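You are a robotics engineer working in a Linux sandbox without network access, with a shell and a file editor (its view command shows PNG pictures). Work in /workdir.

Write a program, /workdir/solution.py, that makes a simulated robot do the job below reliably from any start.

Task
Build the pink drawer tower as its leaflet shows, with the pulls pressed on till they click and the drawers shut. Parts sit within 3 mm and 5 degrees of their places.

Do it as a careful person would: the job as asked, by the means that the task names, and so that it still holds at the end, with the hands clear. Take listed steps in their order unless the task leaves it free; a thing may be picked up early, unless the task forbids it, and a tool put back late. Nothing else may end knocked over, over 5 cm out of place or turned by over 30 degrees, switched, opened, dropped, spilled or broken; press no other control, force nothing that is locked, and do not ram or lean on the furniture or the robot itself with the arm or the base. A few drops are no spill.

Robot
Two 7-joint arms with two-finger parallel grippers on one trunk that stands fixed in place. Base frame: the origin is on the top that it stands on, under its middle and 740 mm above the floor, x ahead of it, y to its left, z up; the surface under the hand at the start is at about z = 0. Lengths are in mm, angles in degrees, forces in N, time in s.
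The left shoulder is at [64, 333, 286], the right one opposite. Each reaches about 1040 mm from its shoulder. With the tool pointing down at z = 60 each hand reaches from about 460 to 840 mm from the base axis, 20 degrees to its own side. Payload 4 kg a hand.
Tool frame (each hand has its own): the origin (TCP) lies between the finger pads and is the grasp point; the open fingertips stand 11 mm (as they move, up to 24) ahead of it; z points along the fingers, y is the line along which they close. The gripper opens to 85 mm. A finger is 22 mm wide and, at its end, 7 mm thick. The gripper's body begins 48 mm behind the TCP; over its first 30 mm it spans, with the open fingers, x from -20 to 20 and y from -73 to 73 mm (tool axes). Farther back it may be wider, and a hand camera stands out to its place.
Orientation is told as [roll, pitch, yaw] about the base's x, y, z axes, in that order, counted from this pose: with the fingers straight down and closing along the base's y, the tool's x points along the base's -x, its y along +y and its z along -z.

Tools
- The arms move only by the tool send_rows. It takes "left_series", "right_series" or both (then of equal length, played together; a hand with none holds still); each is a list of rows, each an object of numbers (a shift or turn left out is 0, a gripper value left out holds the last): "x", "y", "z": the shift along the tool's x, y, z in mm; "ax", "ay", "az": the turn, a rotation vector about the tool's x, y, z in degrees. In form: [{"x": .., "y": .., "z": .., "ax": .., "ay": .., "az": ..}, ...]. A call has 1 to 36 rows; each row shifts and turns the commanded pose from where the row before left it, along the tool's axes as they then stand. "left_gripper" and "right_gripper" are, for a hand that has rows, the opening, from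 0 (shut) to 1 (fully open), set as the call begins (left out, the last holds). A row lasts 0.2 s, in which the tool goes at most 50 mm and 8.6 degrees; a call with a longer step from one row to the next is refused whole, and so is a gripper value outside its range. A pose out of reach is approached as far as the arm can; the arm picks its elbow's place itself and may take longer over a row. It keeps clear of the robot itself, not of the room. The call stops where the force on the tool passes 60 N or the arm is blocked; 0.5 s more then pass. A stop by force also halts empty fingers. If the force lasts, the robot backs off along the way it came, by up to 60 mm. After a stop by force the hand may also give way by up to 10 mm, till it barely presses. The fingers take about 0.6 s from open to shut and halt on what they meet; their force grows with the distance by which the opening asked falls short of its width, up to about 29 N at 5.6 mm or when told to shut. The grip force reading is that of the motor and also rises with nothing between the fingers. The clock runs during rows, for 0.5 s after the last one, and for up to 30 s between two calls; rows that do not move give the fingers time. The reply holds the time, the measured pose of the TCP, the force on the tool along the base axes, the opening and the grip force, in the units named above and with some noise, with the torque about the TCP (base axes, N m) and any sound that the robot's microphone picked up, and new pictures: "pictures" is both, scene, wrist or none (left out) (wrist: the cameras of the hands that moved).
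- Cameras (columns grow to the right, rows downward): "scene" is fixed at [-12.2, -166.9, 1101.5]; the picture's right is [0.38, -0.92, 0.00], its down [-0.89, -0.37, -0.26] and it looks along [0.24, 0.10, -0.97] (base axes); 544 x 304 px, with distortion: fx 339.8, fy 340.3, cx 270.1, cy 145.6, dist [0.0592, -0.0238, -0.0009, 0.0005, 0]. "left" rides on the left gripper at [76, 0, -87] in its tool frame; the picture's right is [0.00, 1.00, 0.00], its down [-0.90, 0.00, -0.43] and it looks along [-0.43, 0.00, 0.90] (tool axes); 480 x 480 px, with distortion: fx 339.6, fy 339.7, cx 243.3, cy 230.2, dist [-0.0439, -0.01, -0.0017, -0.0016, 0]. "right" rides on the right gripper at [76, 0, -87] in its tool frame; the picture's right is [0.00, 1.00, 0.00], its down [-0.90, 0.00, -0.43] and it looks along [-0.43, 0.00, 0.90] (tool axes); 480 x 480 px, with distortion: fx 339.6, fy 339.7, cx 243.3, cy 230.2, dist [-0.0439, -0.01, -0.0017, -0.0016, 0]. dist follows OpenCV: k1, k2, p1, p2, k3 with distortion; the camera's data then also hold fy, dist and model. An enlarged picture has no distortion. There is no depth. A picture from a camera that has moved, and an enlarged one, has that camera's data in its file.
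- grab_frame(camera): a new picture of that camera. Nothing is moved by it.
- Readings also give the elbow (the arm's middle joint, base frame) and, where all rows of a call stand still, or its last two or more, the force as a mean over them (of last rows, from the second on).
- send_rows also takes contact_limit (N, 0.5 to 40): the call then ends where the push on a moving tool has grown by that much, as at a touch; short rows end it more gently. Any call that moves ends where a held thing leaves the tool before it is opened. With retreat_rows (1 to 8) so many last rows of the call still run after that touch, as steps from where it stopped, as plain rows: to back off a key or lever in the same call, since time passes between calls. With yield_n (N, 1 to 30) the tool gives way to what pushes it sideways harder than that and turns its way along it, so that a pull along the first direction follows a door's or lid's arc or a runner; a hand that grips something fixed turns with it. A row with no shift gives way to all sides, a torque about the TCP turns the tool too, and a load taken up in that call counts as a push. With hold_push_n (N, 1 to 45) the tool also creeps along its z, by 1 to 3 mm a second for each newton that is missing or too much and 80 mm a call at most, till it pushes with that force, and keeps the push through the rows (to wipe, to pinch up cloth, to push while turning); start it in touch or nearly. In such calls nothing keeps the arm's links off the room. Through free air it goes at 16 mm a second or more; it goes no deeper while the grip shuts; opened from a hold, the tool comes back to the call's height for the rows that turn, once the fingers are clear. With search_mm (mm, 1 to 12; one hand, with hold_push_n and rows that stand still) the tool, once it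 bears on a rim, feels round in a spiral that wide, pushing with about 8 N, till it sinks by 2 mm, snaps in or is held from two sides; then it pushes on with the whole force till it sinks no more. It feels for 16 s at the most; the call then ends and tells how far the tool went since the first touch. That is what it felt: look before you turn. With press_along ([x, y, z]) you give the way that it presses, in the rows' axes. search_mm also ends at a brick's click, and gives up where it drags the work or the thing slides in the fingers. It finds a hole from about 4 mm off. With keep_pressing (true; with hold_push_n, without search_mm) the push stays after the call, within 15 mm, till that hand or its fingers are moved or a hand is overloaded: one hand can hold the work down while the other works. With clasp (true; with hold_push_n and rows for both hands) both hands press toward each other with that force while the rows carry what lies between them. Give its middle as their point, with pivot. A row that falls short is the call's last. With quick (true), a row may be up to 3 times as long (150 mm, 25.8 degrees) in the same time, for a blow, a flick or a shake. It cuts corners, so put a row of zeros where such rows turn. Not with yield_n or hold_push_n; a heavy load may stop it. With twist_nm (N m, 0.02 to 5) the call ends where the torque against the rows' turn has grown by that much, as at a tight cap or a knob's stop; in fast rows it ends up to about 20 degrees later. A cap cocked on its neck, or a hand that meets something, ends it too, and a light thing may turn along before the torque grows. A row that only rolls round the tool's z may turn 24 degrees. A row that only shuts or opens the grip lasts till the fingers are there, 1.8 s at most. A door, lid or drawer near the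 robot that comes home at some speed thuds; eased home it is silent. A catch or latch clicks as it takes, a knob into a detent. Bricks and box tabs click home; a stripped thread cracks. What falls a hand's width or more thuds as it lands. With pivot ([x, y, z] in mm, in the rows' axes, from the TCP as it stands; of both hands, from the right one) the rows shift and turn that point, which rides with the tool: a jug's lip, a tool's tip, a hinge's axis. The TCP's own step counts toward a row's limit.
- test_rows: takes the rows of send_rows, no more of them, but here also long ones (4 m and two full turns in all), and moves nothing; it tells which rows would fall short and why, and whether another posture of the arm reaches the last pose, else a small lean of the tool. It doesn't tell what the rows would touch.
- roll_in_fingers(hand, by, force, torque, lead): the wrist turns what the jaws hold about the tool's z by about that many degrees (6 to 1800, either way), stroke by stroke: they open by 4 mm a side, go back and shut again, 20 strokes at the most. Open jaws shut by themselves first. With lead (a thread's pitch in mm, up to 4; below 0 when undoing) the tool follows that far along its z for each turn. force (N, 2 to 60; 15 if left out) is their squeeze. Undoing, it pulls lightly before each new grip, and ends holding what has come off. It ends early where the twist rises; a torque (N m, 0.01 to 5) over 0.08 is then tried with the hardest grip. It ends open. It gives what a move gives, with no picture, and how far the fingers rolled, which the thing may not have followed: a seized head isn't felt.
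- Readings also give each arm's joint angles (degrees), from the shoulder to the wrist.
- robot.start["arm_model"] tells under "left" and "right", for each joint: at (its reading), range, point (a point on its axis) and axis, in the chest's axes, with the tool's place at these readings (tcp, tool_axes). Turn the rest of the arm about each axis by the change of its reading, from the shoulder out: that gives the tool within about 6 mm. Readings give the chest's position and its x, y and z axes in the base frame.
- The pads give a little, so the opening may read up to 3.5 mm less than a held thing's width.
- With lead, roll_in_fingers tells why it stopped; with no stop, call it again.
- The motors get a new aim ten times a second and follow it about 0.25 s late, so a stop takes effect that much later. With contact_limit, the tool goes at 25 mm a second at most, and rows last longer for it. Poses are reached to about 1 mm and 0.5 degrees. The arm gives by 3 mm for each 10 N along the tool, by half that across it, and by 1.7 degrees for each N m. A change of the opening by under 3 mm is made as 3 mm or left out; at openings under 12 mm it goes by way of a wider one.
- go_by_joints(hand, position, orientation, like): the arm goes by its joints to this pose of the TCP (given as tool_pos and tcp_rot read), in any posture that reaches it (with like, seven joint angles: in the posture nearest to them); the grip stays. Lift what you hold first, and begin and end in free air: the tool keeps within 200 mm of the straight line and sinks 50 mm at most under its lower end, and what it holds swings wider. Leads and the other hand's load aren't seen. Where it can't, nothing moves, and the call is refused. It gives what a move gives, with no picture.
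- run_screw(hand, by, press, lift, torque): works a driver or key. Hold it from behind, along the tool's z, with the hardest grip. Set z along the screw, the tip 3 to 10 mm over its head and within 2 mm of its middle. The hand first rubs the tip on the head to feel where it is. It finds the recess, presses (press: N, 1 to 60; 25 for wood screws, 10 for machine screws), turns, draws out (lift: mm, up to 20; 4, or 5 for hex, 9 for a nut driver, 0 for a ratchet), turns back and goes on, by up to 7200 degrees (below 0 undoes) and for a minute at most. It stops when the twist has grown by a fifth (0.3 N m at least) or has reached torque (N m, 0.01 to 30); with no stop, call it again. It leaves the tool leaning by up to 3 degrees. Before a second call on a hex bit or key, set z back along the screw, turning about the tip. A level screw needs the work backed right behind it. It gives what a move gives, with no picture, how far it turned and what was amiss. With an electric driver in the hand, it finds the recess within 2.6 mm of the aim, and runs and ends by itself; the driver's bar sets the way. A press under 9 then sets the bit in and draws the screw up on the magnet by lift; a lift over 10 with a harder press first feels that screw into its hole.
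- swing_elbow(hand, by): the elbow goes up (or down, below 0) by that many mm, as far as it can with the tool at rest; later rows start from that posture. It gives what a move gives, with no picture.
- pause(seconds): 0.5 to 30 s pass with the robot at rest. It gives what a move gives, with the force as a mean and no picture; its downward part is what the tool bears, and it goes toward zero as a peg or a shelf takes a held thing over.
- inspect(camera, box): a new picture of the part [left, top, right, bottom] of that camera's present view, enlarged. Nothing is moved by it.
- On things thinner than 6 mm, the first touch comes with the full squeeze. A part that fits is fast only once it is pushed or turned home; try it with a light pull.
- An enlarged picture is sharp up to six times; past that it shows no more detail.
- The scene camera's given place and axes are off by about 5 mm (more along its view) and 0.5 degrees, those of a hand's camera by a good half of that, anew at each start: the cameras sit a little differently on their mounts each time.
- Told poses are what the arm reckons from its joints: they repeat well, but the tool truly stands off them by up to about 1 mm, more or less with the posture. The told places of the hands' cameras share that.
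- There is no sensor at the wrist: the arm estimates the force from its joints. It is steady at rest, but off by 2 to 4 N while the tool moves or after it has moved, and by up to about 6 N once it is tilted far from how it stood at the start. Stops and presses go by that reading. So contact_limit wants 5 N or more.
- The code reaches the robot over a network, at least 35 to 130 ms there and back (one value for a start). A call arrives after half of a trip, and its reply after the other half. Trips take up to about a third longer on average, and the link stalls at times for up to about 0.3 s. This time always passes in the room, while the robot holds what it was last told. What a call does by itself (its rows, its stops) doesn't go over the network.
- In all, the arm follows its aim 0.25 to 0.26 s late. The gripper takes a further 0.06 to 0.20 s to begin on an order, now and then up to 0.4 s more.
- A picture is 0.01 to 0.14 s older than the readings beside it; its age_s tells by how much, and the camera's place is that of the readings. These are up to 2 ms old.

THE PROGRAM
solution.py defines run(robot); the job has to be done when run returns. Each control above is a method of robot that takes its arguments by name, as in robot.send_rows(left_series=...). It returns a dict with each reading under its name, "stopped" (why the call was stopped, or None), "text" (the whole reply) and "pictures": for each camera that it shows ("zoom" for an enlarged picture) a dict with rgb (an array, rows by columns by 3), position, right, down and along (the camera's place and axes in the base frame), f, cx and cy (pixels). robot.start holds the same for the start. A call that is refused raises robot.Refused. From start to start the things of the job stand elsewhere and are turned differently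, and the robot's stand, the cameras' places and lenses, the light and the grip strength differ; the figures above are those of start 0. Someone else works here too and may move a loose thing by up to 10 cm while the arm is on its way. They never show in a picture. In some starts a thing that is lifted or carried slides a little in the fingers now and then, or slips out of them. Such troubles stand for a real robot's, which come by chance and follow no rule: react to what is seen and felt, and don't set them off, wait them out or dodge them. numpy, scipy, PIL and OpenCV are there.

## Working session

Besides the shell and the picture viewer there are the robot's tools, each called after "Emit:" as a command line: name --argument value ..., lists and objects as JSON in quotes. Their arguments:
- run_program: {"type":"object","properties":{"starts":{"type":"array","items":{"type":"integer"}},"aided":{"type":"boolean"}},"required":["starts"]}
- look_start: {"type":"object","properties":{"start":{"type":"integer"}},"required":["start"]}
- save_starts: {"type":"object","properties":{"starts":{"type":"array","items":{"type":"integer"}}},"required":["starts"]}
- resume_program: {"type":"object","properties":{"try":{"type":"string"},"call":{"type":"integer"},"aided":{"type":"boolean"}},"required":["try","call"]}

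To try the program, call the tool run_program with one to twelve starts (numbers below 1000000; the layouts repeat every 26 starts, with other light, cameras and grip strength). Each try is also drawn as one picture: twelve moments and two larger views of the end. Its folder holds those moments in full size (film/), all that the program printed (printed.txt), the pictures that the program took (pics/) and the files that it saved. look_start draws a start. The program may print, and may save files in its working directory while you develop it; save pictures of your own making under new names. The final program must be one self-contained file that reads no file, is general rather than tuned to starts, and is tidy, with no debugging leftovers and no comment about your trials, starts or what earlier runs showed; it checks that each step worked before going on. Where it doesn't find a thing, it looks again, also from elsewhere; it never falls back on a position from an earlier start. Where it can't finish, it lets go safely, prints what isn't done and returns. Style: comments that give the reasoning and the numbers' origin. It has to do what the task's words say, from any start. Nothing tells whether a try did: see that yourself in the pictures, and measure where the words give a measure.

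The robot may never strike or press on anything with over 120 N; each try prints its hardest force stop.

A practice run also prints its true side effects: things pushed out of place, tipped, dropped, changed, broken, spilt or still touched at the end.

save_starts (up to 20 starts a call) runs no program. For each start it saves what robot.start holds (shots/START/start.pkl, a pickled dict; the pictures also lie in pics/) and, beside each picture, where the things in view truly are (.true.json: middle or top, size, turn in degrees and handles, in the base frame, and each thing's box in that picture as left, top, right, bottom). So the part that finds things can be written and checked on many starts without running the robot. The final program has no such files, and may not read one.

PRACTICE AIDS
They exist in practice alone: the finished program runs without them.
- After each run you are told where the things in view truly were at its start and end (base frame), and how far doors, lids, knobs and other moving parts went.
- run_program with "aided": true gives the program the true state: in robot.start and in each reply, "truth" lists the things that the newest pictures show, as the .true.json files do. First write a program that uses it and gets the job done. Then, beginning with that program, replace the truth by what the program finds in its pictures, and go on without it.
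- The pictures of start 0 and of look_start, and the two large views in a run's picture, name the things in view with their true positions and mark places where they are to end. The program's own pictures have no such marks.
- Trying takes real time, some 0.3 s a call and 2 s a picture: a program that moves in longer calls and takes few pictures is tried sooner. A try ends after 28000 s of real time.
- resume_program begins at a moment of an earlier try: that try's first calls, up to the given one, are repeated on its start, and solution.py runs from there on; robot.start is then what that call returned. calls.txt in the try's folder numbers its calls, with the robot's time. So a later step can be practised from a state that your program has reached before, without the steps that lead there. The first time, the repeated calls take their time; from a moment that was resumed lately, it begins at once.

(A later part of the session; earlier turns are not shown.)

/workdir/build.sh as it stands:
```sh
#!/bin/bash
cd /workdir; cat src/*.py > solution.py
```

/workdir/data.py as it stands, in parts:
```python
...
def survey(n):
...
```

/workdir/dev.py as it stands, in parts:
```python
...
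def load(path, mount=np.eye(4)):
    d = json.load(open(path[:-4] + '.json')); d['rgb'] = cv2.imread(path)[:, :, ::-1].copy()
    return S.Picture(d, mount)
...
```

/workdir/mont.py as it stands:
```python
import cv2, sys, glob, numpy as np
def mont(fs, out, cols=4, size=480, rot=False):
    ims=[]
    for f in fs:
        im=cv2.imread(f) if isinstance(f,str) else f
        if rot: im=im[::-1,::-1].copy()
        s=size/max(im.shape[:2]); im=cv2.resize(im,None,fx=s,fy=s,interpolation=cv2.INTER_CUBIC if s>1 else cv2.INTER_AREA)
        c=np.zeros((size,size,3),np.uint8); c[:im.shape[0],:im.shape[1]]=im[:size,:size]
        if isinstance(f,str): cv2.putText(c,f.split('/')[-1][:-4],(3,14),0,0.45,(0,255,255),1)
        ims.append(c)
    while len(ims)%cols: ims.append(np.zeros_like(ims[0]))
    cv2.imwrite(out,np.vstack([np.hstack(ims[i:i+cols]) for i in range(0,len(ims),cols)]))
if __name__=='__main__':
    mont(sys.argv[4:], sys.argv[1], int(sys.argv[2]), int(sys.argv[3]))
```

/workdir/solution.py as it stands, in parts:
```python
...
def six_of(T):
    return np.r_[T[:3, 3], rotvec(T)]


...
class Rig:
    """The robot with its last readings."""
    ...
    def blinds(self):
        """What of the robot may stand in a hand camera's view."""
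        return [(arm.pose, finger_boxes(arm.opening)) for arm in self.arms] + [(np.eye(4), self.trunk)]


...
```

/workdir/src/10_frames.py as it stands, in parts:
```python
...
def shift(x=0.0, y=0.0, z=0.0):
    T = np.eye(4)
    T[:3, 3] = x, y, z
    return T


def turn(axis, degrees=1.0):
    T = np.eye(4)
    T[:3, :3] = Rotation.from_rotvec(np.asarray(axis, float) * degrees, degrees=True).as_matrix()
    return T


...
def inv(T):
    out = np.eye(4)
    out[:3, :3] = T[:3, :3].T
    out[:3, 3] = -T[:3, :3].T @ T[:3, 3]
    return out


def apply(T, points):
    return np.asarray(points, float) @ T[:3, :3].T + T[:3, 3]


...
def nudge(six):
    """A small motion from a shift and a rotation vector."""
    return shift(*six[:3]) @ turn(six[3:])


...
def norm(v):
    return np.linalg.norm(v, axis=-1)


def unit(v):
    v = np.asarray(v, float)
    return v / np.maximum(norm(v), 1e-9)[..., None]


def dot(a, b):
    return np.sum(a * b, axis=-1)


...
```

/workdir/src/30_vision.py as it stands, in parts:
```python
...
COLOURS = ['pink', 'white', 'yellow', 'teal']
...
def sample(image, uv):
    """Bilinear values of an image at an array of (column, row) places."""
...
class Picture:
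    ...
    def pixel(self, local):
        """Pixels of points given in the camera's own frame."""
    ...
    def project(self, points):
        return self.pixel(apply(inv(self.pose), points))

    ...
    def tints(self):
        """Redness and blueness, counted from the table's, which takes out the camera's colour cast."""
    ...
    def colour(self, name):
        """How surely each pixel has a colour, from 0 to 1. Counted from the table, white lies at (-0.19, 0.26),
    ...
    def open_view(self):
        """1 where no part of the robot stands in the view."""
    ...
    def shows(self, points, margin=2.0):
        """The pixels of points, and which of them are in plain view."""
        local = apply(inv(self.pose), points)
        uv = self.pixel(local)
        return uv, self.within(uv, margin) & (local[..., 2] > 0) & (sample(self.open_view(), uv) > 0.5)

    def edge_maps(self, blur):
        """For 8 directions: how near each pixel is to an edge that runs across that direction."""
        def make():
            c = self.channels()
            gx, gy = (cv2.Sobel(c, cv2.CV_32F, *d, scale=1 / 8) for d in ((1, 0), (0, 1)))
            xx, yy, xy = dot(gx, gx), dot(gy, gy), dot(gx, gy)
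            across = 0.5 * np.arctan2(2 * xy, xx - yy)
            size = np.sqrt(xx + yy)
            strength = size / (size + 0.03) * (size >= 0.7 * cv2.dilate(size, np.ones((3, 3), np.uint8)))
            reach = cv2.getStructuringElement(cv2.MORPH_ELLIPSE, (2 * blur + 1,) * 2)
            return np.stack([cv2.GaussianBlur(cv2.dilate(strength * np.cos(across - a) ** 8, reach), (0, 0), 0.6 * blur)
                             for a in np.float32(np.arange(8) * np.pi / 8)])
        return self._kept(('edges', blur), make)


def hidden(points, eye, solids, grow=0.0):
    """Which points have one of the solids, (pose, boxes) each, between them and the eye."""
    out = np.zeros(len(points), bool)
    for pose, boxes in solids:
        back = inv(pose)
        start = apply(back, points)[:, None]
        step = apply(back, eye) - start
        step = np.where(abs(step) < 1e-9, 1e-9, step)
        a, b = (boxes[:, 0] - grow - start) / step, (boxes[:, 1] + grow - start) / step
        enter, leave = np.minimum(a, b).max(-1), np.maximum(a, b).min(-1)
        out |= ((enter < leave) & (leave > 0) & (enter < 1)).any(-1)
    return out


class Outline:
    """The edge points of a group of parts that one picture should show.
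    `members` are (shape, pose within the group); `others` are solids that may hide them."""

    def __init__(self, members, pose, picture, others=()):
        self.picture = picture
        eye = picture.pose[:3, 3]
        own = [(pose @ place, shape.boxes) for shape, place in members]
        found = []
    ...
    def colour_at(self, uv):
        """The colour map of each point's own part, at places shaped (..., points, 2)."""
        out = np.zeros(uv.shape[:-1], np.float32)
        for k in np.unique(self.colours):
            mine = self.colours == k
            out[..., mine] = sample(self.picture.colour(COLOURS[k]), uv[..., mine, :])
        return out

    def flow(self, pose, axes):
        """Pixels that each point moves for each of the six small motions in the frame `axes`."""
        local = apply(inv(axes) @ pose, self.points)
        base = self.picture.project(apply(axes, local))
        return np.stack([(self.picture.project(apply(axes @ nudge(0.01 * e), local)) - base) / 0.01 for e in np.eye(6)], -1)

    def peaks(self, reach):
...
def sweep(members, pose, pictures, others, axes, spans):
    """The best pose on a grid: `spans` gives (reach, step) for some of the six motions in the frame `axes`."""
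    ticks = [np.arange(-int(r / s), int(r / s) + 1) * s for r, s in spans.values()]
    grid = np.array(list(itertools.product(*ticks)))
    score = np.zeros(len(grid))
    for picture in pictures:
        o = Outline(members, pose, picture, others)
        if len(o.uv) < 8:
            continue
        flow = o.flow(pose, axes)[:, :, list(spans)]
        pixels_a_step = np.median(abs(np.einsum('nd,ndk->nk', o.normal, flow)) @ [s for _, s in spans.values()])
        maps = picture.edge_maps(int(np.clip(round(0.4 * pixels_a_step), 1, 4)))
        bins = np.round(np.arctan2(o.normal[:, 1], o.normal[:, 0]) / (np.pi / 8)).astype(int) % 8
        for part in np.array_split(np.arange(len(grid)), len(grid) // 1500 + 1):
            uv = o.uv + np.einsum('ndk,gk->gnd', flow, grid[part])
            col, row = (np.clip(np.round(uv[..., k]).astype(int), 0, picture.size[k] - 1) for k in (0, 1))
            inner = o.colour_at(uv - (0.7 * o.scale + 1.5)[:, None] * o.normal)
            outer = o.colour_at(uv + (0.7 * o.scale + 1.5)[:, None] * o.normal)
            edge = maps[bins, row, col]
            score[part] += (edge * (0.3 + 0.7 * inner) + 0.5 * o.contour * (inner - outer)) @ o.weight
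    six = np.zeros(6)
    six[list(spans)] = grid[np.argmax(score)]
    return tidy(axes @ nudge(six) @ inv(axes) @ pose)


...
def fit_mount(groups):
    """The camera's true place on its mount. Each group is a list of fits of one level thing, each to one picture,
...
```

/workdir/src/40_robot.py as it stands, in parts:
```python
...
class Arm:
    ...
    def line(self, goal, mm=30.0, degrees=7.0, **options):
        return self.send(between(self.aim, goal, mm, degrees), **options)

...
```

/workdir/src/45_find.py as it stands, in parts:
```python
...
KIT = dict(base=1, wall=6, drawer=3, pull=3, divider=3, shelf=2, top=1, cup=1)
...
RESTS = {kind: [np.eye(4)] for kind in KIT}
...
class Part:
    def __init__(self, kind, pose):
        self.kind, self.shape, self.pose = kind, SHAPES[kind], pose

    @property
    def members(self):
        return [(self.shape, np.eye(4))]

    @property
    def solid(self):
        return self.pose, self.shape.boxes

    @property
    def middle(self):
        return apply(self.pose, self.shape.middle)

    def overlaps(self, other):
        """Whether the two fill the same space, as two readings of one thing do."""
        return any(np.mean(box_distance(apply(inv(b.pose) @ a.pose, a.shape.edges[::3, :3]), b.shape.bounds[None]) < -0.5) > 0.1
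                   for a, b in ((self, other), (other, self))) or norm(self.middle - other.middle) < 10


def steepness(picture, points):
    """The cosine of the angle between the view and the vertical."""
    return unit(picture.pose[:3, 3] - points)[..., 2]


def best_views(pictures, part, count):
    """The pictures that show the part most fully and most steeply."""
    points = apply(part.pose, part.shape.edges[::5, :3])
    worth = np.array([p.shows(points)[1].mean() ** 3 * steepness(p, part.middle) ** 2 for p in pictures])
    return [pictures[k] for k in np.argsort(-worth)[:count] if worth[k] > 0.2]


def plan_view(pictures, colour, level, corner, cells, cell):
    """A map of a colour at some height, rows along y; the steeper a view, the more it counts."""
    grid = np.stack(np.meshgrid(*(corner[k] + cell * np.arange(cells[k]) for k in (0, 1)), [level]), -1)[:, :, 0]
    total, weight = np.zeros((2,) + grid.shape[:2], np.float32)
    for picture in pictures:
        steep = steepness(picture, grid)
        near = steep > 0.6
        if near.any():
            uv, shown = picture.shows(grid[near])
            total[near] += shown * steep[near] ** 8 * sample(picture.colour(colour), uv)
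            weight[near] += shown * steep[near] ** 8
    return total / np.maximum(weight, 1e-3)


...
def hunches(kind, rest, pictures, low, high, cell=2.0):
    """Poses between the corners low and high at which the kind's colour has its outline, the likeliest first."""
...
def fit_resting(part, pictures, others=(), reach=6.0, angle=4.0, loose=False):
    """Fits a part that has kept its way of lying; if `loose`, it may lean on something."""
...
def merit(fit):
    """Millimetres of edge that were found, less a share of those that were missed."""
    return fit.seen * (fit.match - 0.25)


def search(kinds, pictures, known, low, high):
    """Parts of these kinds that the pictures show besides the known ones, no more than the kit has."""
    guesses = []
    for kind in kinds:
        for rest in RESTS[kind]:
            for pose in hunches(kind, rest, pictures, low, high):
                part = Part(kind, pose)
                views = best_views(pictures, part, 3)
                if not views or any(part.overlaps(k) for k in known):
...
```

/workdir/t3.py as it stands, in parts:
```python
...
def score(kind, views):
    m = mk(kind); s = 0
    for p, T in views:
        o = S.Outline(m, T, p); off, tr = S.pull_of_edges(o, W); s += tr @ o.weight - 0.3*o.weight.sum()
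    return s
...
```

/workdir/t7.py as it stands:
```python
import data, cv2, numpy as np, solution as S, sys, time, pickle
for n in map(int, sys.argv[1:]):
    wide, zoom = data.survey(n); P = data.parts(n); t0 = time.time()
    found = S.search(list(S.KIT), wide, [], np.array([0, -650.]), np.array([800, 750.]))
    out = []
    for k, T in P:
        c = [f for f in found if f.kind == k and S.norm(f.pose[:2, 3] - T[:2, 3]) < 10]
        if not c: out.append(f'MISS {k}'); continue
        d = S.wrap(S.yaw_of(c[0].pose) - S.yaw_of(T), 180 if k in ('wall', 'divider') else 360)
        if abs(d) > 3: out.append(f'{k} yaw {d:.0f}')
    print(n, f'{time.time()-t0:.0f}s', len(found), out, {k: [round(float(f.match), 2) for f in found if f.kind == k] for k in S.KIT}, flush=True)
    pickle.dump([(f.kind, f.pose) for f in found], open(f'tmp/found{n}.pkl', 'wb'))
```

```bash
cd /workdir && python3 - <<'EOF'
s=open('src/10_frames.py').read()
s=s.replace("    return np.linalg.norm(v, axis=-1)","    return np.sqrt(dot(v, v))").replace("    return np.sum(a * b, axis=-1)","    return np.einsum('...k,...k->...', a, b)")
open('src/10_frames.py','w').write(s)
s=open('src/30_vision.py').read()
a=s.index("def hidden("); b=s.index("class Outline")
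s=s[:a]+'''def hidden(points, eye, solids, grow=0.0):
    """Which points have one of the solids, (pose, boxes) each, between them and the eye."""
    out = np.zeros(len(points), bool)
    for pose, boxes in solids:
        back = inv(pose)
        start = np.float32(apply(back, points).T[:, None])
        step = np.float32(apply(back, eye)[:, None, None] + 1e-3) - start
        a, b = ((np.float32(side.T[..., None]) - start) / step for side in (boxes[:, 0] - grow, boxes[:, 1] + grow))
        enter, leave = np.minimum(a, b).max(0), np.maximum(a, b).min(0)
        out |= ((enter < leave) & (leave > 0) & (enter < 1)).any(0)
    return out


'''+s[b:]
s=s.replace('''        out = np.zeros(uv.shape[:-1], np.float32)
        for k in np.unique(self.colours):
            mine = self.colours == k
            out[..., mine] = sample(self.picture.colour(COLOURS[k]), uv[..., mine, :])
        return out
''','''        return sum((self.colours == k) * sample(self.picture.colour(COLOURS[k]), uv) for k in np.unique(self.colours))
''')
s=s.replace('''        for part in np.array_split(np.arange(len(grid)), len(grid) // 1500 + 1):
            uv = o.uv + np.einsum('ndk,gk->gnd', flow, grid[part])
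            col, row = (np.clip(np.round(uv[..., k]).astype(int), 0, picture.size[k] - 1) for k in (0, 1))
            inner = o.colour_at(uv - (0.7 * o.scale + 1.5)[:, None] * o.normal)
            outer = o.colour_at(uv + (0.7 * o.scale + 1.5)[:, None] * o.normal)
            edge = maps[bins, row, col]
            score[part] += (edge * (0.3 + 0.7 * inner) + 0.5 * o.contour * (inner - outer)) @ o.weight
''','''        aside = np.float32((0.7 * o.scale + 1.5)[:, None] * o.normal)
        for part in np.array_split(np.arange(len(grid)), len(grid) // 300 + 1):
            uv = np.float32(o.uv.ravel() + grid[part] @ flow.reshape(-1, len(spans)).T).reshape(len(part), -1, 2)
            col, row = (np.clip(np.int32(uv[..., k] + 0.5), 0, picture.size[k] - 1) for k in (0, 1))
            inner, outer, edge = o.colour_at(uv - aside), o.colour_at(uv + aside), maps[bins, row, col]
            score[part] += (edge * (0.3 + 0.7 * inner)) @ o.weight + (inner - outer) @ (0.5 * o.contour * o.weight)
''')
s=s.replace('''        base = self.picture.project(apply(axes, local))
        return np.stack([(self.picture.project(apply(axes @ nudge(0.01 * e), local)) - base) / 0.01 for e in np.eye(6)], -1)
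''','''        steps = [0 * local] + [e + 0 * local for e in np.eye(3)] + [local @ np.radians(np.cross(e, np.eye(3))) for e in np.eye(3)]
        uv = self.picture.project(apply(axes, local + 0.01 * np.array(steps)))
        return np.moveaxis(uv[1:] - uv[0], 0, -1) / 0.01
''')
open('src/30_vision.py','w').write(s)
s=open('src/45_find.py').read()
a=s.index("def search(")
s=s[:a]+'''def turnings(part):
    """The part's pose turned in all ways that look alike from above."""
    pivot = part.middle if part.kind == 'pull' else part.pose[:3, 3]
    yaws = dict(wall=[0], divider=[0], cup=[0], pull=range(0, 360, 45)).get(part.kind, [0, 180])
    return [Part(part.kind, shift(*pivot) @ turn(Z, yaw) @ shift(*-pivot) @ part.pose) for yaw in yaws]


def confirm(part, pictures):
    """Moves a hunch onto the part and gives the merit of that; 0 if the pictures don't bear it out."""
    views, angle = best_views(pictures, part, 3), 24 if part.kind == 'pull' else 4
    if not views:
        return 0
    fits = [max((fit_resting(p, views[:1], angle=angle) for p in turnings(part)), key=merit)]
    if fits[0].match < 0.25:
        return 0
    part.pose = fits[0].pose
    # The cameras' mounts may be off, so each picture gets a fit of its own. A print on a leaflet
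    # stands higher than the table, so that the views disagree on its place.
    fits += [fit_resting(part, [view], reach=8) for view in views[1:]]
    agree = [norm(apply(f.pose, part.shape.middle) - part.middle) < 10 for f in fits]
    part.match = np.mean(np.multiply(agree, [f.match for f in fits]))
    return np.mean(np.multiply(agree, [merit(f) for f in fits])) if part.match > 0.28 else 0


def search(kinds, pictures, known, low, high):
    """Parts of these kinds that the pictures show besides the known ones, no more than the kit has."""
    guesses = [Part(kind, pose) for kind in kinds for rest in RESTS[kind] for pose in hunches(kind, rest, pictures, low, high)]
    guesses = [(confirm(part, pictures), part) for part in guesses if not any(map(part.overlaps, known))]
    found = []
    for worth, part in sorted(guesses, key=lambda g: -g[0]):
        if worth > 0 and sum(p.kind == part.kind for p in known + found) < KIT[part.kind] and not any(map(part.overlaps, known + found)):
            found.append(part)
    return found
'''
s=s.replace('''    grid = np.stack(np.meshgrid(*(corner[k] + cell * np.arange(cells[k]) for k in (0, 1)), [level]), -1)[:, :, 0]
    total, weight = np.zeros((2,) + grid.shape[:2], np.float32)
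    for picture in pictures:
        steep = steepness(picture, grid)
        near = steep > 0.6
        if near.any():
            uv, shown = picture.shows(grid[near])
            total[near] += shown * steep[near] ** 8 * sample(picture.colour(colour), uv)
            weight[near] += shown * steep[near] ** 8
    return total / np.maximum(weight, 1e-3)
''','''    total, weight = np.zeros((2, cells[1], cells[0]), np.float32)
    for picture in pictures:
        uv, shown = picture.ground(level, corner, cells, cell)
        total += shown * cv2.remap(picture.colour(colour), uv, None, cv2.INTER_LINEAR)
        weight += shown
    return total / np.maximum(weight, 1e-3)
''')
open('src/45_find.py','w').write(s)
s=open('src/30_vision.py').read()
s=s.replace('''    def edge_maps''','''    def ground(self, level, corner, cells, cell):
        """The pixels of a level grid (rows along y), and a weight that is 1 for a view straight down and 0 for none.
        Only every fourth cell is worked out; those between follow smoothly."""
        coarse = -(-np.asarray(cells) // 4)
        ticks = [corner[k] + cell * (4 * np.arange(coarse[k]) + 1.5) for k in (0, 1)]
        grid = np.stack(np.meshgrid(*ticks, [level]), -1)[:, :, 0]
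        local = apply(inv(self.pose), grid)
        steep = np.maximum(unit(self.pose[:3, 3] - grid)[..., 2], 0) ** 8 * (local[..., 2] > 0.5 * norm(local))
        uv, steep = (cv2.resize(np.float32(a), None, fx=4, fy=4)[:cells[1], :cells[0]] for a in (self.pixel(local), steep))
        return uv, steep * cv2.remap(self.open_view(), uv, None, cv2.INTER_NEAREST)

    def edge_maps''')
open('src/30_vision.py','w').write(s)
EOF
./build.sh; export OMP_NUM_THREADS=1 OPENBLAS_NUM_THREADS=1; (python3 t7.py 0 1 2 3 4 5 6 7 8 9 10 11 > tmp/a.txt &  python3 t7.py 12 13 14 16 17 18 19 21 22 23 24 25 > tmp/b.txt; wait); cat tmp/a.txt tmp/b.txt | tr -d "' " 
```

```text
019s20[]{base:[0.63],wall:[0.56,0.55,0.54,0.53,0.51,0.47],drawer:[0.64,0.58,0.59],pull:[0.62,0.59,0.55],divider:[0.66,0.63,0.4],shelf:[0.61,0.59],top:[0.66],cup:[0.51]}
119s19[MISSdivider]{base:[0.6],wall:[0.55,0.55,0.52,0.5,0.49,0.44],drawer:[0.55,0.6,0.53],pull:[0.6,0.5,0.51],divider:[0.63,0.61],shelf:[0.61,0.6],top:[0.59],cup:[0.44]}
215s19[MISSdivider]{base:[0.57],wall:[0.65,0.63,0.59,0.59,0.54,0.5],drawer:[0.62,0.57,0.54],pull:[0.57,0.57,0.41],divider:[0.52,0.49],shelf:[0.64,0.63],top:[0.66],cup:[0.53]}
321s18[MISSdivider,MISSdivider]{base:[0.68],wall:[0.56,0.54,0.52,0.51,0.52,0.43],drawer:[0.57,0.43,0.43],pull:[0.45,0.5,0.4],divider:[0.3],shelf:[0.62,0.59],top:[0.68],cup:[0.37]}
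419s20[]{base:[0.58],wall:[0.65,0.64,0.64,0.6,0.61,0.6],drawer:[0.66,0.68,0.62],pull:[0.64,0.62,0.61],divider:[0.67,0.58,0.44],shelf:[0.64,0.58],top:[0.69],cup:[0.52]}
517s19[MISSdivider]{base:[0.7],wall:[0.65,0.65,0.64,0.64,0.64,0.65],drawer:[0.62,0.64,0.59],pull:[0.73,0.64,0.63],divider:[0.61,0.58],shelf:[0.63,0.61],top:[0.67],cup:[0.53]}
618s18[MISSdivider,MISSdivider]{base:[0.61],wall:[0.57,0.53,0.52,0.51,0.53,0.46],drawer:[0.6,0.58,0.53],pull:[0.6,0.61,0.54],divider:[0.54],shelf:[0.58,0.57],top:[0.6],cup:[0.46]}
719s19[MISSdivider]{base:[0.62],wall:[0.69,0.64,0.62,0.55,0.55,0.53],drawer:[0.66,0.6,0.56],pull:[0.67,0.63,0.59],divider:[0.56,0.49],shelf:[0.65,0.63],top:[0.62],cup:[0.54]}
819s19[MISSdrawer]{base:[0.66],wall:[0.69,0.68,0.61,0.6,0.6,0.54],drawer:[0.67,0.63],pull:[0.61,0.57,0.6],divider:[0.65,0.6,0.44],shelf:[0.63,0.62],top:[0.63],cup:[0.48]}
919s20[]{base:[0.62],wall:[0.66,0.64,0.65,0.62,0.59,0.53],drawer:[0.61,0.63,0.61],pull:[0.63,0.56,0.5],divider:[0.65,0.61,0.43],shelf:[0.66,0.63],top:[0.61],cup:[0.61]}
1019s19[MISSdivider]{base:[0.66],wall:[0.62,0.59,0.58,0.59,0.57,0.57],drawer:[0.53,0.54,0.37],pull:[0.58,0.56,0.37],divider:[0.53,0.31],shelf:[0.65,0.65],top:[0.66],cup:[0.47]}
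1116s18[MISSdivider,MISSdivider]{base:[0.56],wall:[0.65,0.61,0.58,0.56,0.58,0.53],drawer:[0.62,0.6,0.53],pull:[0.6,0.63,0.56],divider:[0.53],shelf:[0.64,0.59],top:[0.63],cup:[0.44]}
1219s20[]{base:[0.59],wall:[0.59,0.58,0.56,0.53,0.56,0.5],drawer:[0.63,0.6,0.55],pull:[0.61,0.59,0.59],divider:[0.62,0.57,0.51],shelf:[0.61,0.61],top:[0.59],cup:[0.49]}
1317s19[MISSdivider]{base:[0.64],wall:[0.64,0.53,0.53,0.52,0.49,0.39],drawer:[0.64,0.59,0.53],pull:[0.61,0.59,0.58],divider:[0.48,0.45],shelf:[0.66,0.61],top:[0.69],cup:[0.53]}
1419s20[baseyaw-180]{base:[0.57],wall:[0.59,0.54,0.54,0.51,0.51,0.49],drawer:[0.61,0.59,0.54],pull:[0.69,0.64,0.63],divider:[0.61,0.55,0.36],shelf:[0.59,0.58],top:[0.63],cup:[0.48]}
1621s20[]{base:[0.67],wall:[0.63,0.63,0.65,0.57,0.57,0.54],drawer:[0.64,0.61,0.54],pull:[0.61,0.57,0.48],divider:[0.62,0.41,0.41],shelf:[0.64,0.62],top:[0.65],cup:[0.45]}
1715s18[MISSdivider,MISSdivider]{base:[0.42],wall:[0.58,0.61,0.55,0.55,0.53,0.33],drawer:[0.63,0.58,0.53],pull:[0.64,0.59,0.59],divider:[0.5],shelf:[0.6,0.62],top:[0.65],cup:[0.45]}
1818s20[MISSdivider]{base:[0.61],wall:[0.58,0.56,0.55,0.54,0.53,0.52],drawer:[0.6,0.64,0.57],pull:[0.57,0.57,0.54],divider:[0.65,0.35,0.33],shelf:[0.63,0.61],top:[0.65],cup:[0.54]}
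1917s18[MISSdivider,MISSdivider]{base:[0.65],wall:[0.63,0.59,0.57,0.53,0.51,0.49],drawer:[0.61,0.59,0.6],pull:[0.62,0.58,0.56],divider:[0.59],shelf:[0.59,0.56],top:[0.64],cup:[0.51]}
2120s19[MISSdivider]{base:[0.67],wall:[0.65,0.64,0.64,0.64,0.49,0.49],drawer:[0.67,0.66,0.66],pull:[0.65,0.62,0.62],divider:[0.63,0.42],shelf:[0.43,0.4],top:[0.65],cup:[0.48]}
2218s18[MISSdivider,MISSdivider]{base:[0.62],wall:[0.58,0.57,0.5,0.48,0.45,0.42],drawer:[0.62,0.58,0.53],pull:[0.62,0.61,0.59],divider:[0.3],shelf:[0.62,0.59],top:[0.64],cup:[0.43]}
2321s18[MISSdivider,MISSdivider]{base:[0.61],wall:[0.56,0.56,0.55,0.53,0.51,0.49],drawer:[0.61,0.58,0.43],pull:[0.63,0.6,0.6],divider:[0.47],shelf:[0.65,0.61],top:[0.64],cup:[0.42]}
2420s20[]{base:[0.66],wall:[0.64,0.58,0.58,0.58,0.55,0.46],drawer:[0.64,0.62,0.62],pull:[0.66,0.57,0.46],divider:[0.67,0.62,0.57],shelf:[0.61,0.64],top:[0.69],cup:[0.54]}
2517s19[MISSdivider,MISSdivider]{base:[0.68],wall:[0.65,0.67,0.64,0.63,0.62,0.57],drawer:[0.64,0.59,0.58],pull:[0.62,0.62,0.58],divider:[0.33,0.28],shelf:[0.62,0.6],top:[0.65],cup:[0.53]}/workdir/solution.py:474: RuntimeWarning: divide by zero encountered in divide
  a, b = ((np.float32(side.T[..., None]) - start) / step for side in (boxes[:, 0] - grow, boxes[:, 1] + grow))
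/workdir/solution.py:474: RuntimeWarning: divide by zero encountered in divide
  a, b = ((np.float32(side.T[..., None]) - start) / step for side in (boxes[:, 0] - grow, boxes[:, 1] + grow))
```

```bash
cd /workdir
cat > build.sh <<'EOF'
#!/bin/bash
cd /workdir
if [ "$1" = final ]; then cat src/[0-8]*.py | grep -v '# dev$' > solution.py; else cat src/*.py > solution.py; fi
EOF
sed -i 's/step = np.float32(apply(back, eye)\[:, None, None\] + 1e-3) - start/step = np.float32(apply(back, eye)[:, None, None]) - start + np.float32(1e-12)/' src/30_vision.py
cat > src/50_world.py <<'EOF'


# ------------------------------------------------------------------ what stands where
# The hands come and go from above, so a map of heights tells all that they may meet.


def disc(radius):
    return cv2.getStructuringElement(cv2.MORPH_ELLIPSE, (2 * int(round(radius)) + 1,) * 2)


def corners(boxes):
    """The eight corners of each box."""
    return np.where(np.array(list(itertools.product((0, 1), repeat=3)), bool), boxes[:, 1:], boxes[:, :1])


def fill(image, points, value):
    cv2.fillConvexPoly(image, cv2.convexHull(np.int32(16 * points)), float(value), shift=4)


class Relief:
    """How high things that are no parts may stand on each spot: the leaflets, the other kit, the room's walls.
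    Wherever a picture saw the table or a part, its line of sight is free; what no line has passed counts as taken."""

    CORNER, CELLS, CELL, UNSEEN = np.array([-200.0, -1100.0]), (240, 440), 5.0, 2000.0
    LEVELS = (300, 245, 200, 165, 135, 110, 90, 72, 56, 42, 30, 20, 11, 0)

    def __init__(self, rig):
        self.heights = np.full(self.CELLS[::-1], self.UNSEEN, np.float32)
        # The robot hides the table on its own side, where nothing else stands.
        y = [arm.chain.shoulder[1] for arm in rig.arms]
        self.clear(np.array([[x, side] for x in (-200, 120) for side in (min(y) - 70, max(y) + 70)]), 0)

    def clear(self, outline, height):
        limit = np.full_like(self.heights, self.UNSEEN)
        fill(limit, (outline - self.CORNER) / self.CELL, height)
        self.heights = np.minimum(self.heights, limit)

    def carve(self, picture, parts):
        def solid(colour):
            return cv2.morphologyEx(np.uint8(picture.colour(colour) > 0.5), cv2.MORPH_CLOSE, disc(1))

        def covers(part, margin):
            mask, box = np.zeros(picture.rgb.shape[:2], np.uint8), part.shape.bounds + np.outer([-1, 1], [margin, margin, 0])
            local = apply(inv(picture.pose) @ part.pose, corners(box[None])[0])
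            if local[:, 2].min() > 10:
                fill(mask, picture.pixel(local), 1)
            return mask

        # The height at which each pixel's line of sight ends.
        ends = np.where(cv2.morphologyEx(solid('table'), cv2.MORPH_OPEN, disc(3)), 0, self.UNSEEN).astype(np.float32)
        for part in parts:
            layers = [(cv2.dilate(solid(part.shape.colour), disc(4)) & covers(part, 4), part.top - 2)]
            if part.kind in ('wall', 'divider'):  # their wooden racks are 10 mm high at most
                layers.append((cv2.dilate(solid('board'), disc(2)) & covers(part, 70 if part.kind == 'divider' else 25), 10))
            for mask, height in layers:
                ends = np.where(mask, np.minimum(ends, height), ends).astype(np.float32)
        ends = cv2.dilate(ends, disc(1))
        for level in self.LEVELS:
            uv, weight = picture.ground(level, self.CORNER, self.CELLS, self.CELL)
            free = (weight > 0.005) & (cv2.remap(ends, uv, None, cv2.INTER_NEAREST) <= level)
            self.heights[free] = np.minimum(self.heights[free], level)

    def clear_under(self, part):
        box = part.shape.bounds + np.outer([-1, 1], [4, 4, 0])
        self.clear(apply(part.pose, corners(box[None])[0])[:, :2], 0)


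class Terrain:
    """The heights of everything in a square, and how far points stand above them."""

    def __init__(self, relief, solids, centre, half, cell):
        self.corner, self.cell, self.maps = np.asarray(centre[:2], float) - half, cell, {}
        size = int(2 * half / cell)
        to_relief = np.c_[np.eye(2) * cell, self.corner - relief.CORNER] / relief.CELL
        self.heights = cv2.warpAffine(cv2.morphologyEx(relief.heights, cv2.MORPH_CLOSE, np.ones((2, 2))), to_relief, (size, size),
                                      flags=cv2.INTER_NEAREST | cv2.WARP_INVERSE_MAP, borderValue=relief.UNSEEN)
        layer = np.zeros_like(self.heights)
        boxes = [box for pose, boxes in solids for box in apply(pose, corners(boxes))]
        for box in sorted(boxes, key=lambda b: b[:, 2].max()):
            fill(layer, (box[:, :2] - self.corner) / cell, box[:, 2].max())
        self.heights = np.maximum(self.heights, layer)

    def headroom(self, poses, points, margin):
        """For each pose: how far its points stay above all that lies within `margin` of them sideways."""
        if margin not in self.maps:
            self.maps[margin] = cv2.dilate(self.heights, disc(margin / self.cell))
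        poses = np.float32(poses).reshape(-1, 4, 4)
        x, y, z = np.moveaxis(poses[:, :3, :3] @ np.float32(points.T) + poses[:, :3, 3:], 1, 0)
        col, row = (np.clip(np.int32((v - np.float32(c)) / np.float32(self.cell) + 0.5), 0, len(self.heights) - 1)
                    for v, c in zip((x, y), self.corner))
        return (z - self.maps[margin][row, col]).min(1)


class World:
    """The parts, loose or built in, and all else that the hands must keep off."""

    def __init__(self, rig):
        self.rig, self.relief = rig, Relief(rig)
        self.parts, self.tower = [], []

    @property
    def loose(self):
        held = [arm.held for arm in self.rig.arms]
        return [p for p in self.parts if p not in self.tower and p not in held]

    def solids(self, skip=()):
        return [p.solid for p in self.loose + self.tower if p not in skip]

    def terrain(self, centre=(400, 0), half=900.0, cell=4.0, skip=(), extra=()):
        return Terrain(self.relief, self.solids(skip) + [(np.eye(4), self.rig.trunk), *extra], centre, half, cell)
EOF
python3 - <<'EOF'
s=open('/workdir/src/45_find.py').read()
s=s.replace('''    def overlaps(self''','''    @property
    def top(self):
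        return apply(self.pose, self.shape.edges[:, :3])[:, 2].max()

    def overlaps(self''')
open('/workdir/src/45_find.py','w').write(s)
EOF
./build.sh
cat > t8.py <<'EOF'
import data, cv2, numpy as np, solution as S, sys, time, pickle
class R: pass
def world(n):
    wide, zoom = data.survey(n)
    r = R(); r.start = data.start(n); rig = S.Rig(r); W = S.World(rig)
    parts = [S.Part(k, T) for k, T in pickle.load(open(f'tmp/found{n}.pkl', 'rb'))]
    for arm in rig.arms:
        pics = [p for p in wide if p.arm == arm.name]
        for p in pics: p.blinds = p.blinds[:2] + [(np.eye(4), rig.trunk)]
        groups = []
        for part in parts:
            if part.kind in ('base', 'shelf', 'top', 'drawer'):
                g = [S.fit_resting(part, [p], reach=9) for p in S.best_views(pics, part, 4)]
                g = [f for f in g if f.match > 0.4]
                if len(g) > 1: groups.append(g)
        m, _ = S.fit_mount(groups)
        for p in pics: p.mount = m
        print(arm.name, np.round(S.six_of(m), 2), end=' ')
    parts = [p for p in parts if p.kind != 'divider']
    for p in parts: p.pose = S.fit_resting(p, S.best_views(wide, p, 3)).pose
    parts += S.search(['divider'], wide, parts, np.array([0, -650.]), np.array([800, 750.]))
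    err = [min([S.norm(f.pose[:2, 3] - T[:2, 3]) for f in parts if f.kind == k]+[99]) for k, T in data.parts(n)]
    print(n, len(parts), 'err', np.round(np.mean(err), 2), np.round(max(err), 1), [round(float(p.match), 2) for p in parts if p.kind == 'divider'])
    W.parts = parts
    for p in wide: W.relief.carve(p, parts)
    for p in parts: W.relief.clear_under(p)
    pickle.dump(([(p.kind, p.pose) for p in parts], W.relief.heights), open(f'tmp/world{n}.pkl', 'wb'))
    return W
def show(h):
    v = np.interp(h, [0, 12, 50, 100, 300, 2000], [0, 50, 110, 160, 225, 255]).astype(np.uint8)
    return cv2.applyColorMap(np.ascontiguousarray(v.T[::-1, ::-1]), cv2.COLORMAP_TURBO)
if __name__ == '__main__':
    ims = []
    for n in map(int, sys.argv[1:]):
        W = world(n); t = W.terrain((400, 0), 700, 2.0)
        ims.append(show(t.heights)[140:590])
    if len(ims) % 2 == 0: cv2.imwrite('tmp/m.png', np.vstack([np.hstack(ims[i:i+2]) for i in range(0, len(ims), 2)]))
EOF
time python3 t8.py 0 3 8 11 18 21
```

```text
left [ 0.24 -1.03  1.64  0.11  0.3  -0.06] right [-0.55  0.14 -3.79 -0.34 -0.47  0.17] 0 20 err 0.82 1.7 [0.67, 0.64, 0.42]
left [-0.25  0.03 -3.63 -0.43 -0.12  0.05] right [-1.58  2.46 -0.04 -0.07 -0.38 -0.19] 3 20 err 0.95 1.9 [0.56, 0.54, 0.46]
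left [ 2.55 -2.47 -3.74  0.08 -0.17  0.03] right [-0.16  3.31  0.74 -0.08 -0.02 -0.19] 8 19 err 6.95 99 [0.65, 0.61, 0.45]
left [-0.91  0.23  1.12  0.28  0.22 -0.07] right [ 0.28 -0.44 -4.59  0.02 -0.03  0.09] 11 18 err 9.5 88.1 [0.54]
left [-2.27  3.16 -1.72  0.14  0.01  0.11] right [ 0.    0.4  -1.27 -0.07  0.18  0.06] 18 20 err 3.77 43.0 [0.65, 0.35, 0.32]
left [-0.74  2.19  3.93 -0.17 -0.34 -0.14] right [-0.03  0.67 -1.12 -0.18  0.18 -0.27] 21 20 err 1.43 2.2 [0.65, 0.6, 0.42]
real	1m9.314s
user	1m10.437s
sys	0m2.641s
```

View /workdir/tmp/m.png

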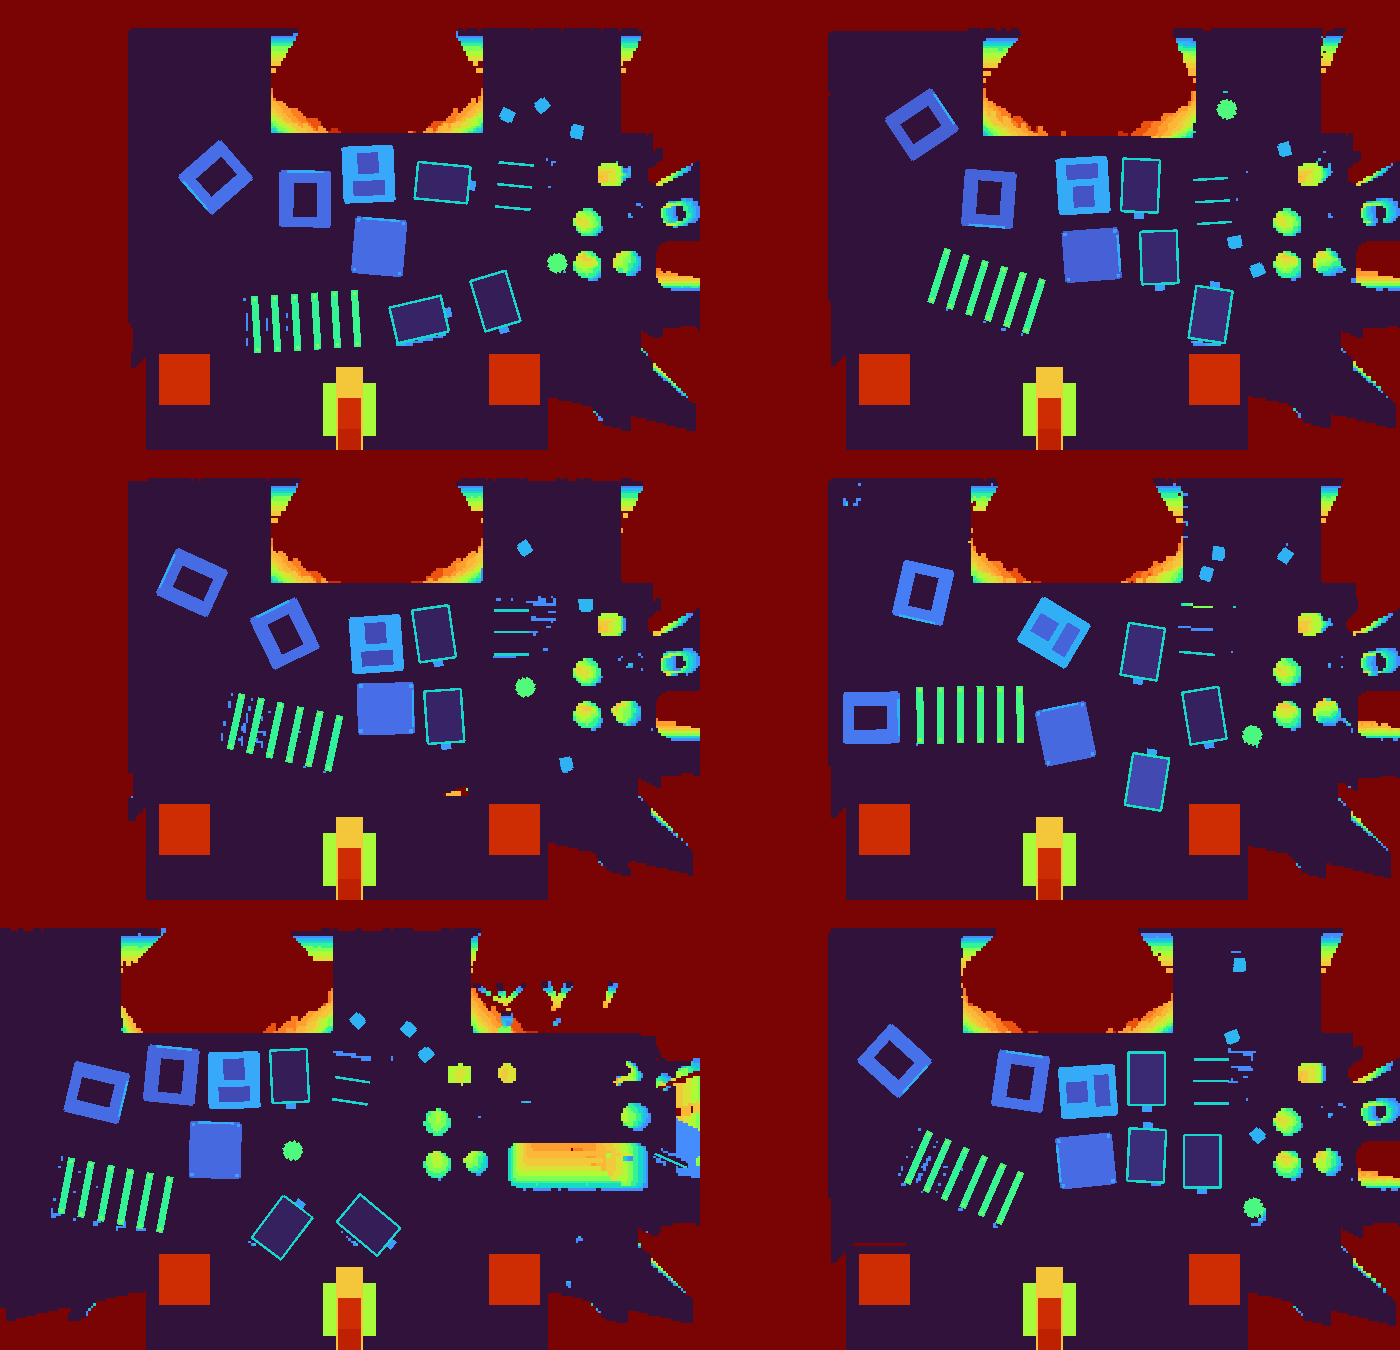

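```bash
cd /workdir && cat > t9.py <<'EOF'
import data, cv2, numpy as np, solution as S
from mont import mont
ims=[]
for n in (11, 18):
    wide,_=data.survey(n); T=[T for k,T in data.parts(n) if k=='divider']
    c=np.mean([t[:3,3] for t in T],0); part=S.Part('divider',T[1])
    for p in S.best_views(wide,part,3):
        u=np.int32(p.project(c)); sl=(slice(max(u[1]-80,0),u[1]+80),slice(max(u[0]-80,0),u[0]+80))
        ims+= [np.clip(p.rgb[sl][...,::-1]*1.5,0,255).astype(np.uint8), cv2.cvtColor(np.uint8(255*np.clip(-p.tints()[1][sl]*1.5,0,1)),cv2.COLOR_GRAY2BGR)]
mont(ims,'tmp/m.png',6,300)
# rectified board at several levels
wide,_=data.survey(4); T=[T for k,T in data.parts(4) if k=='divider']; T.sort(key=lambda t:t[0,3]); T=T[1]
out=[]
for p in S.best_views(wide,S.Part('divider',T),6):
    g=np.stack(np.meshgrid(np.arange(-110,110,.5),np.arange(-110,110,.5),[6.]),-1)[:,:,0]
    im=np.clip(S.sample(p.rgb,p.project(S.apply(T,g)))[...,::-1]*1.5,0,255).astype(np.uint8)
    for k in range(0,440,20): cv2.line(im,(k,0),(k,8 if k%100!=20 else 16),(0,255,0)); cv2.line(im,(0,k),(8 if k%100!=20 else 16,k),(0,255,0))
    out.append(im)
cv2.imwrite('tmp/m.png',np.vstack([cv2.imread('tmp/m.png')[:,:1760],np.hstack(out[:4])]))
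EOF
python3 t9.py
```

```text
(no output)
```

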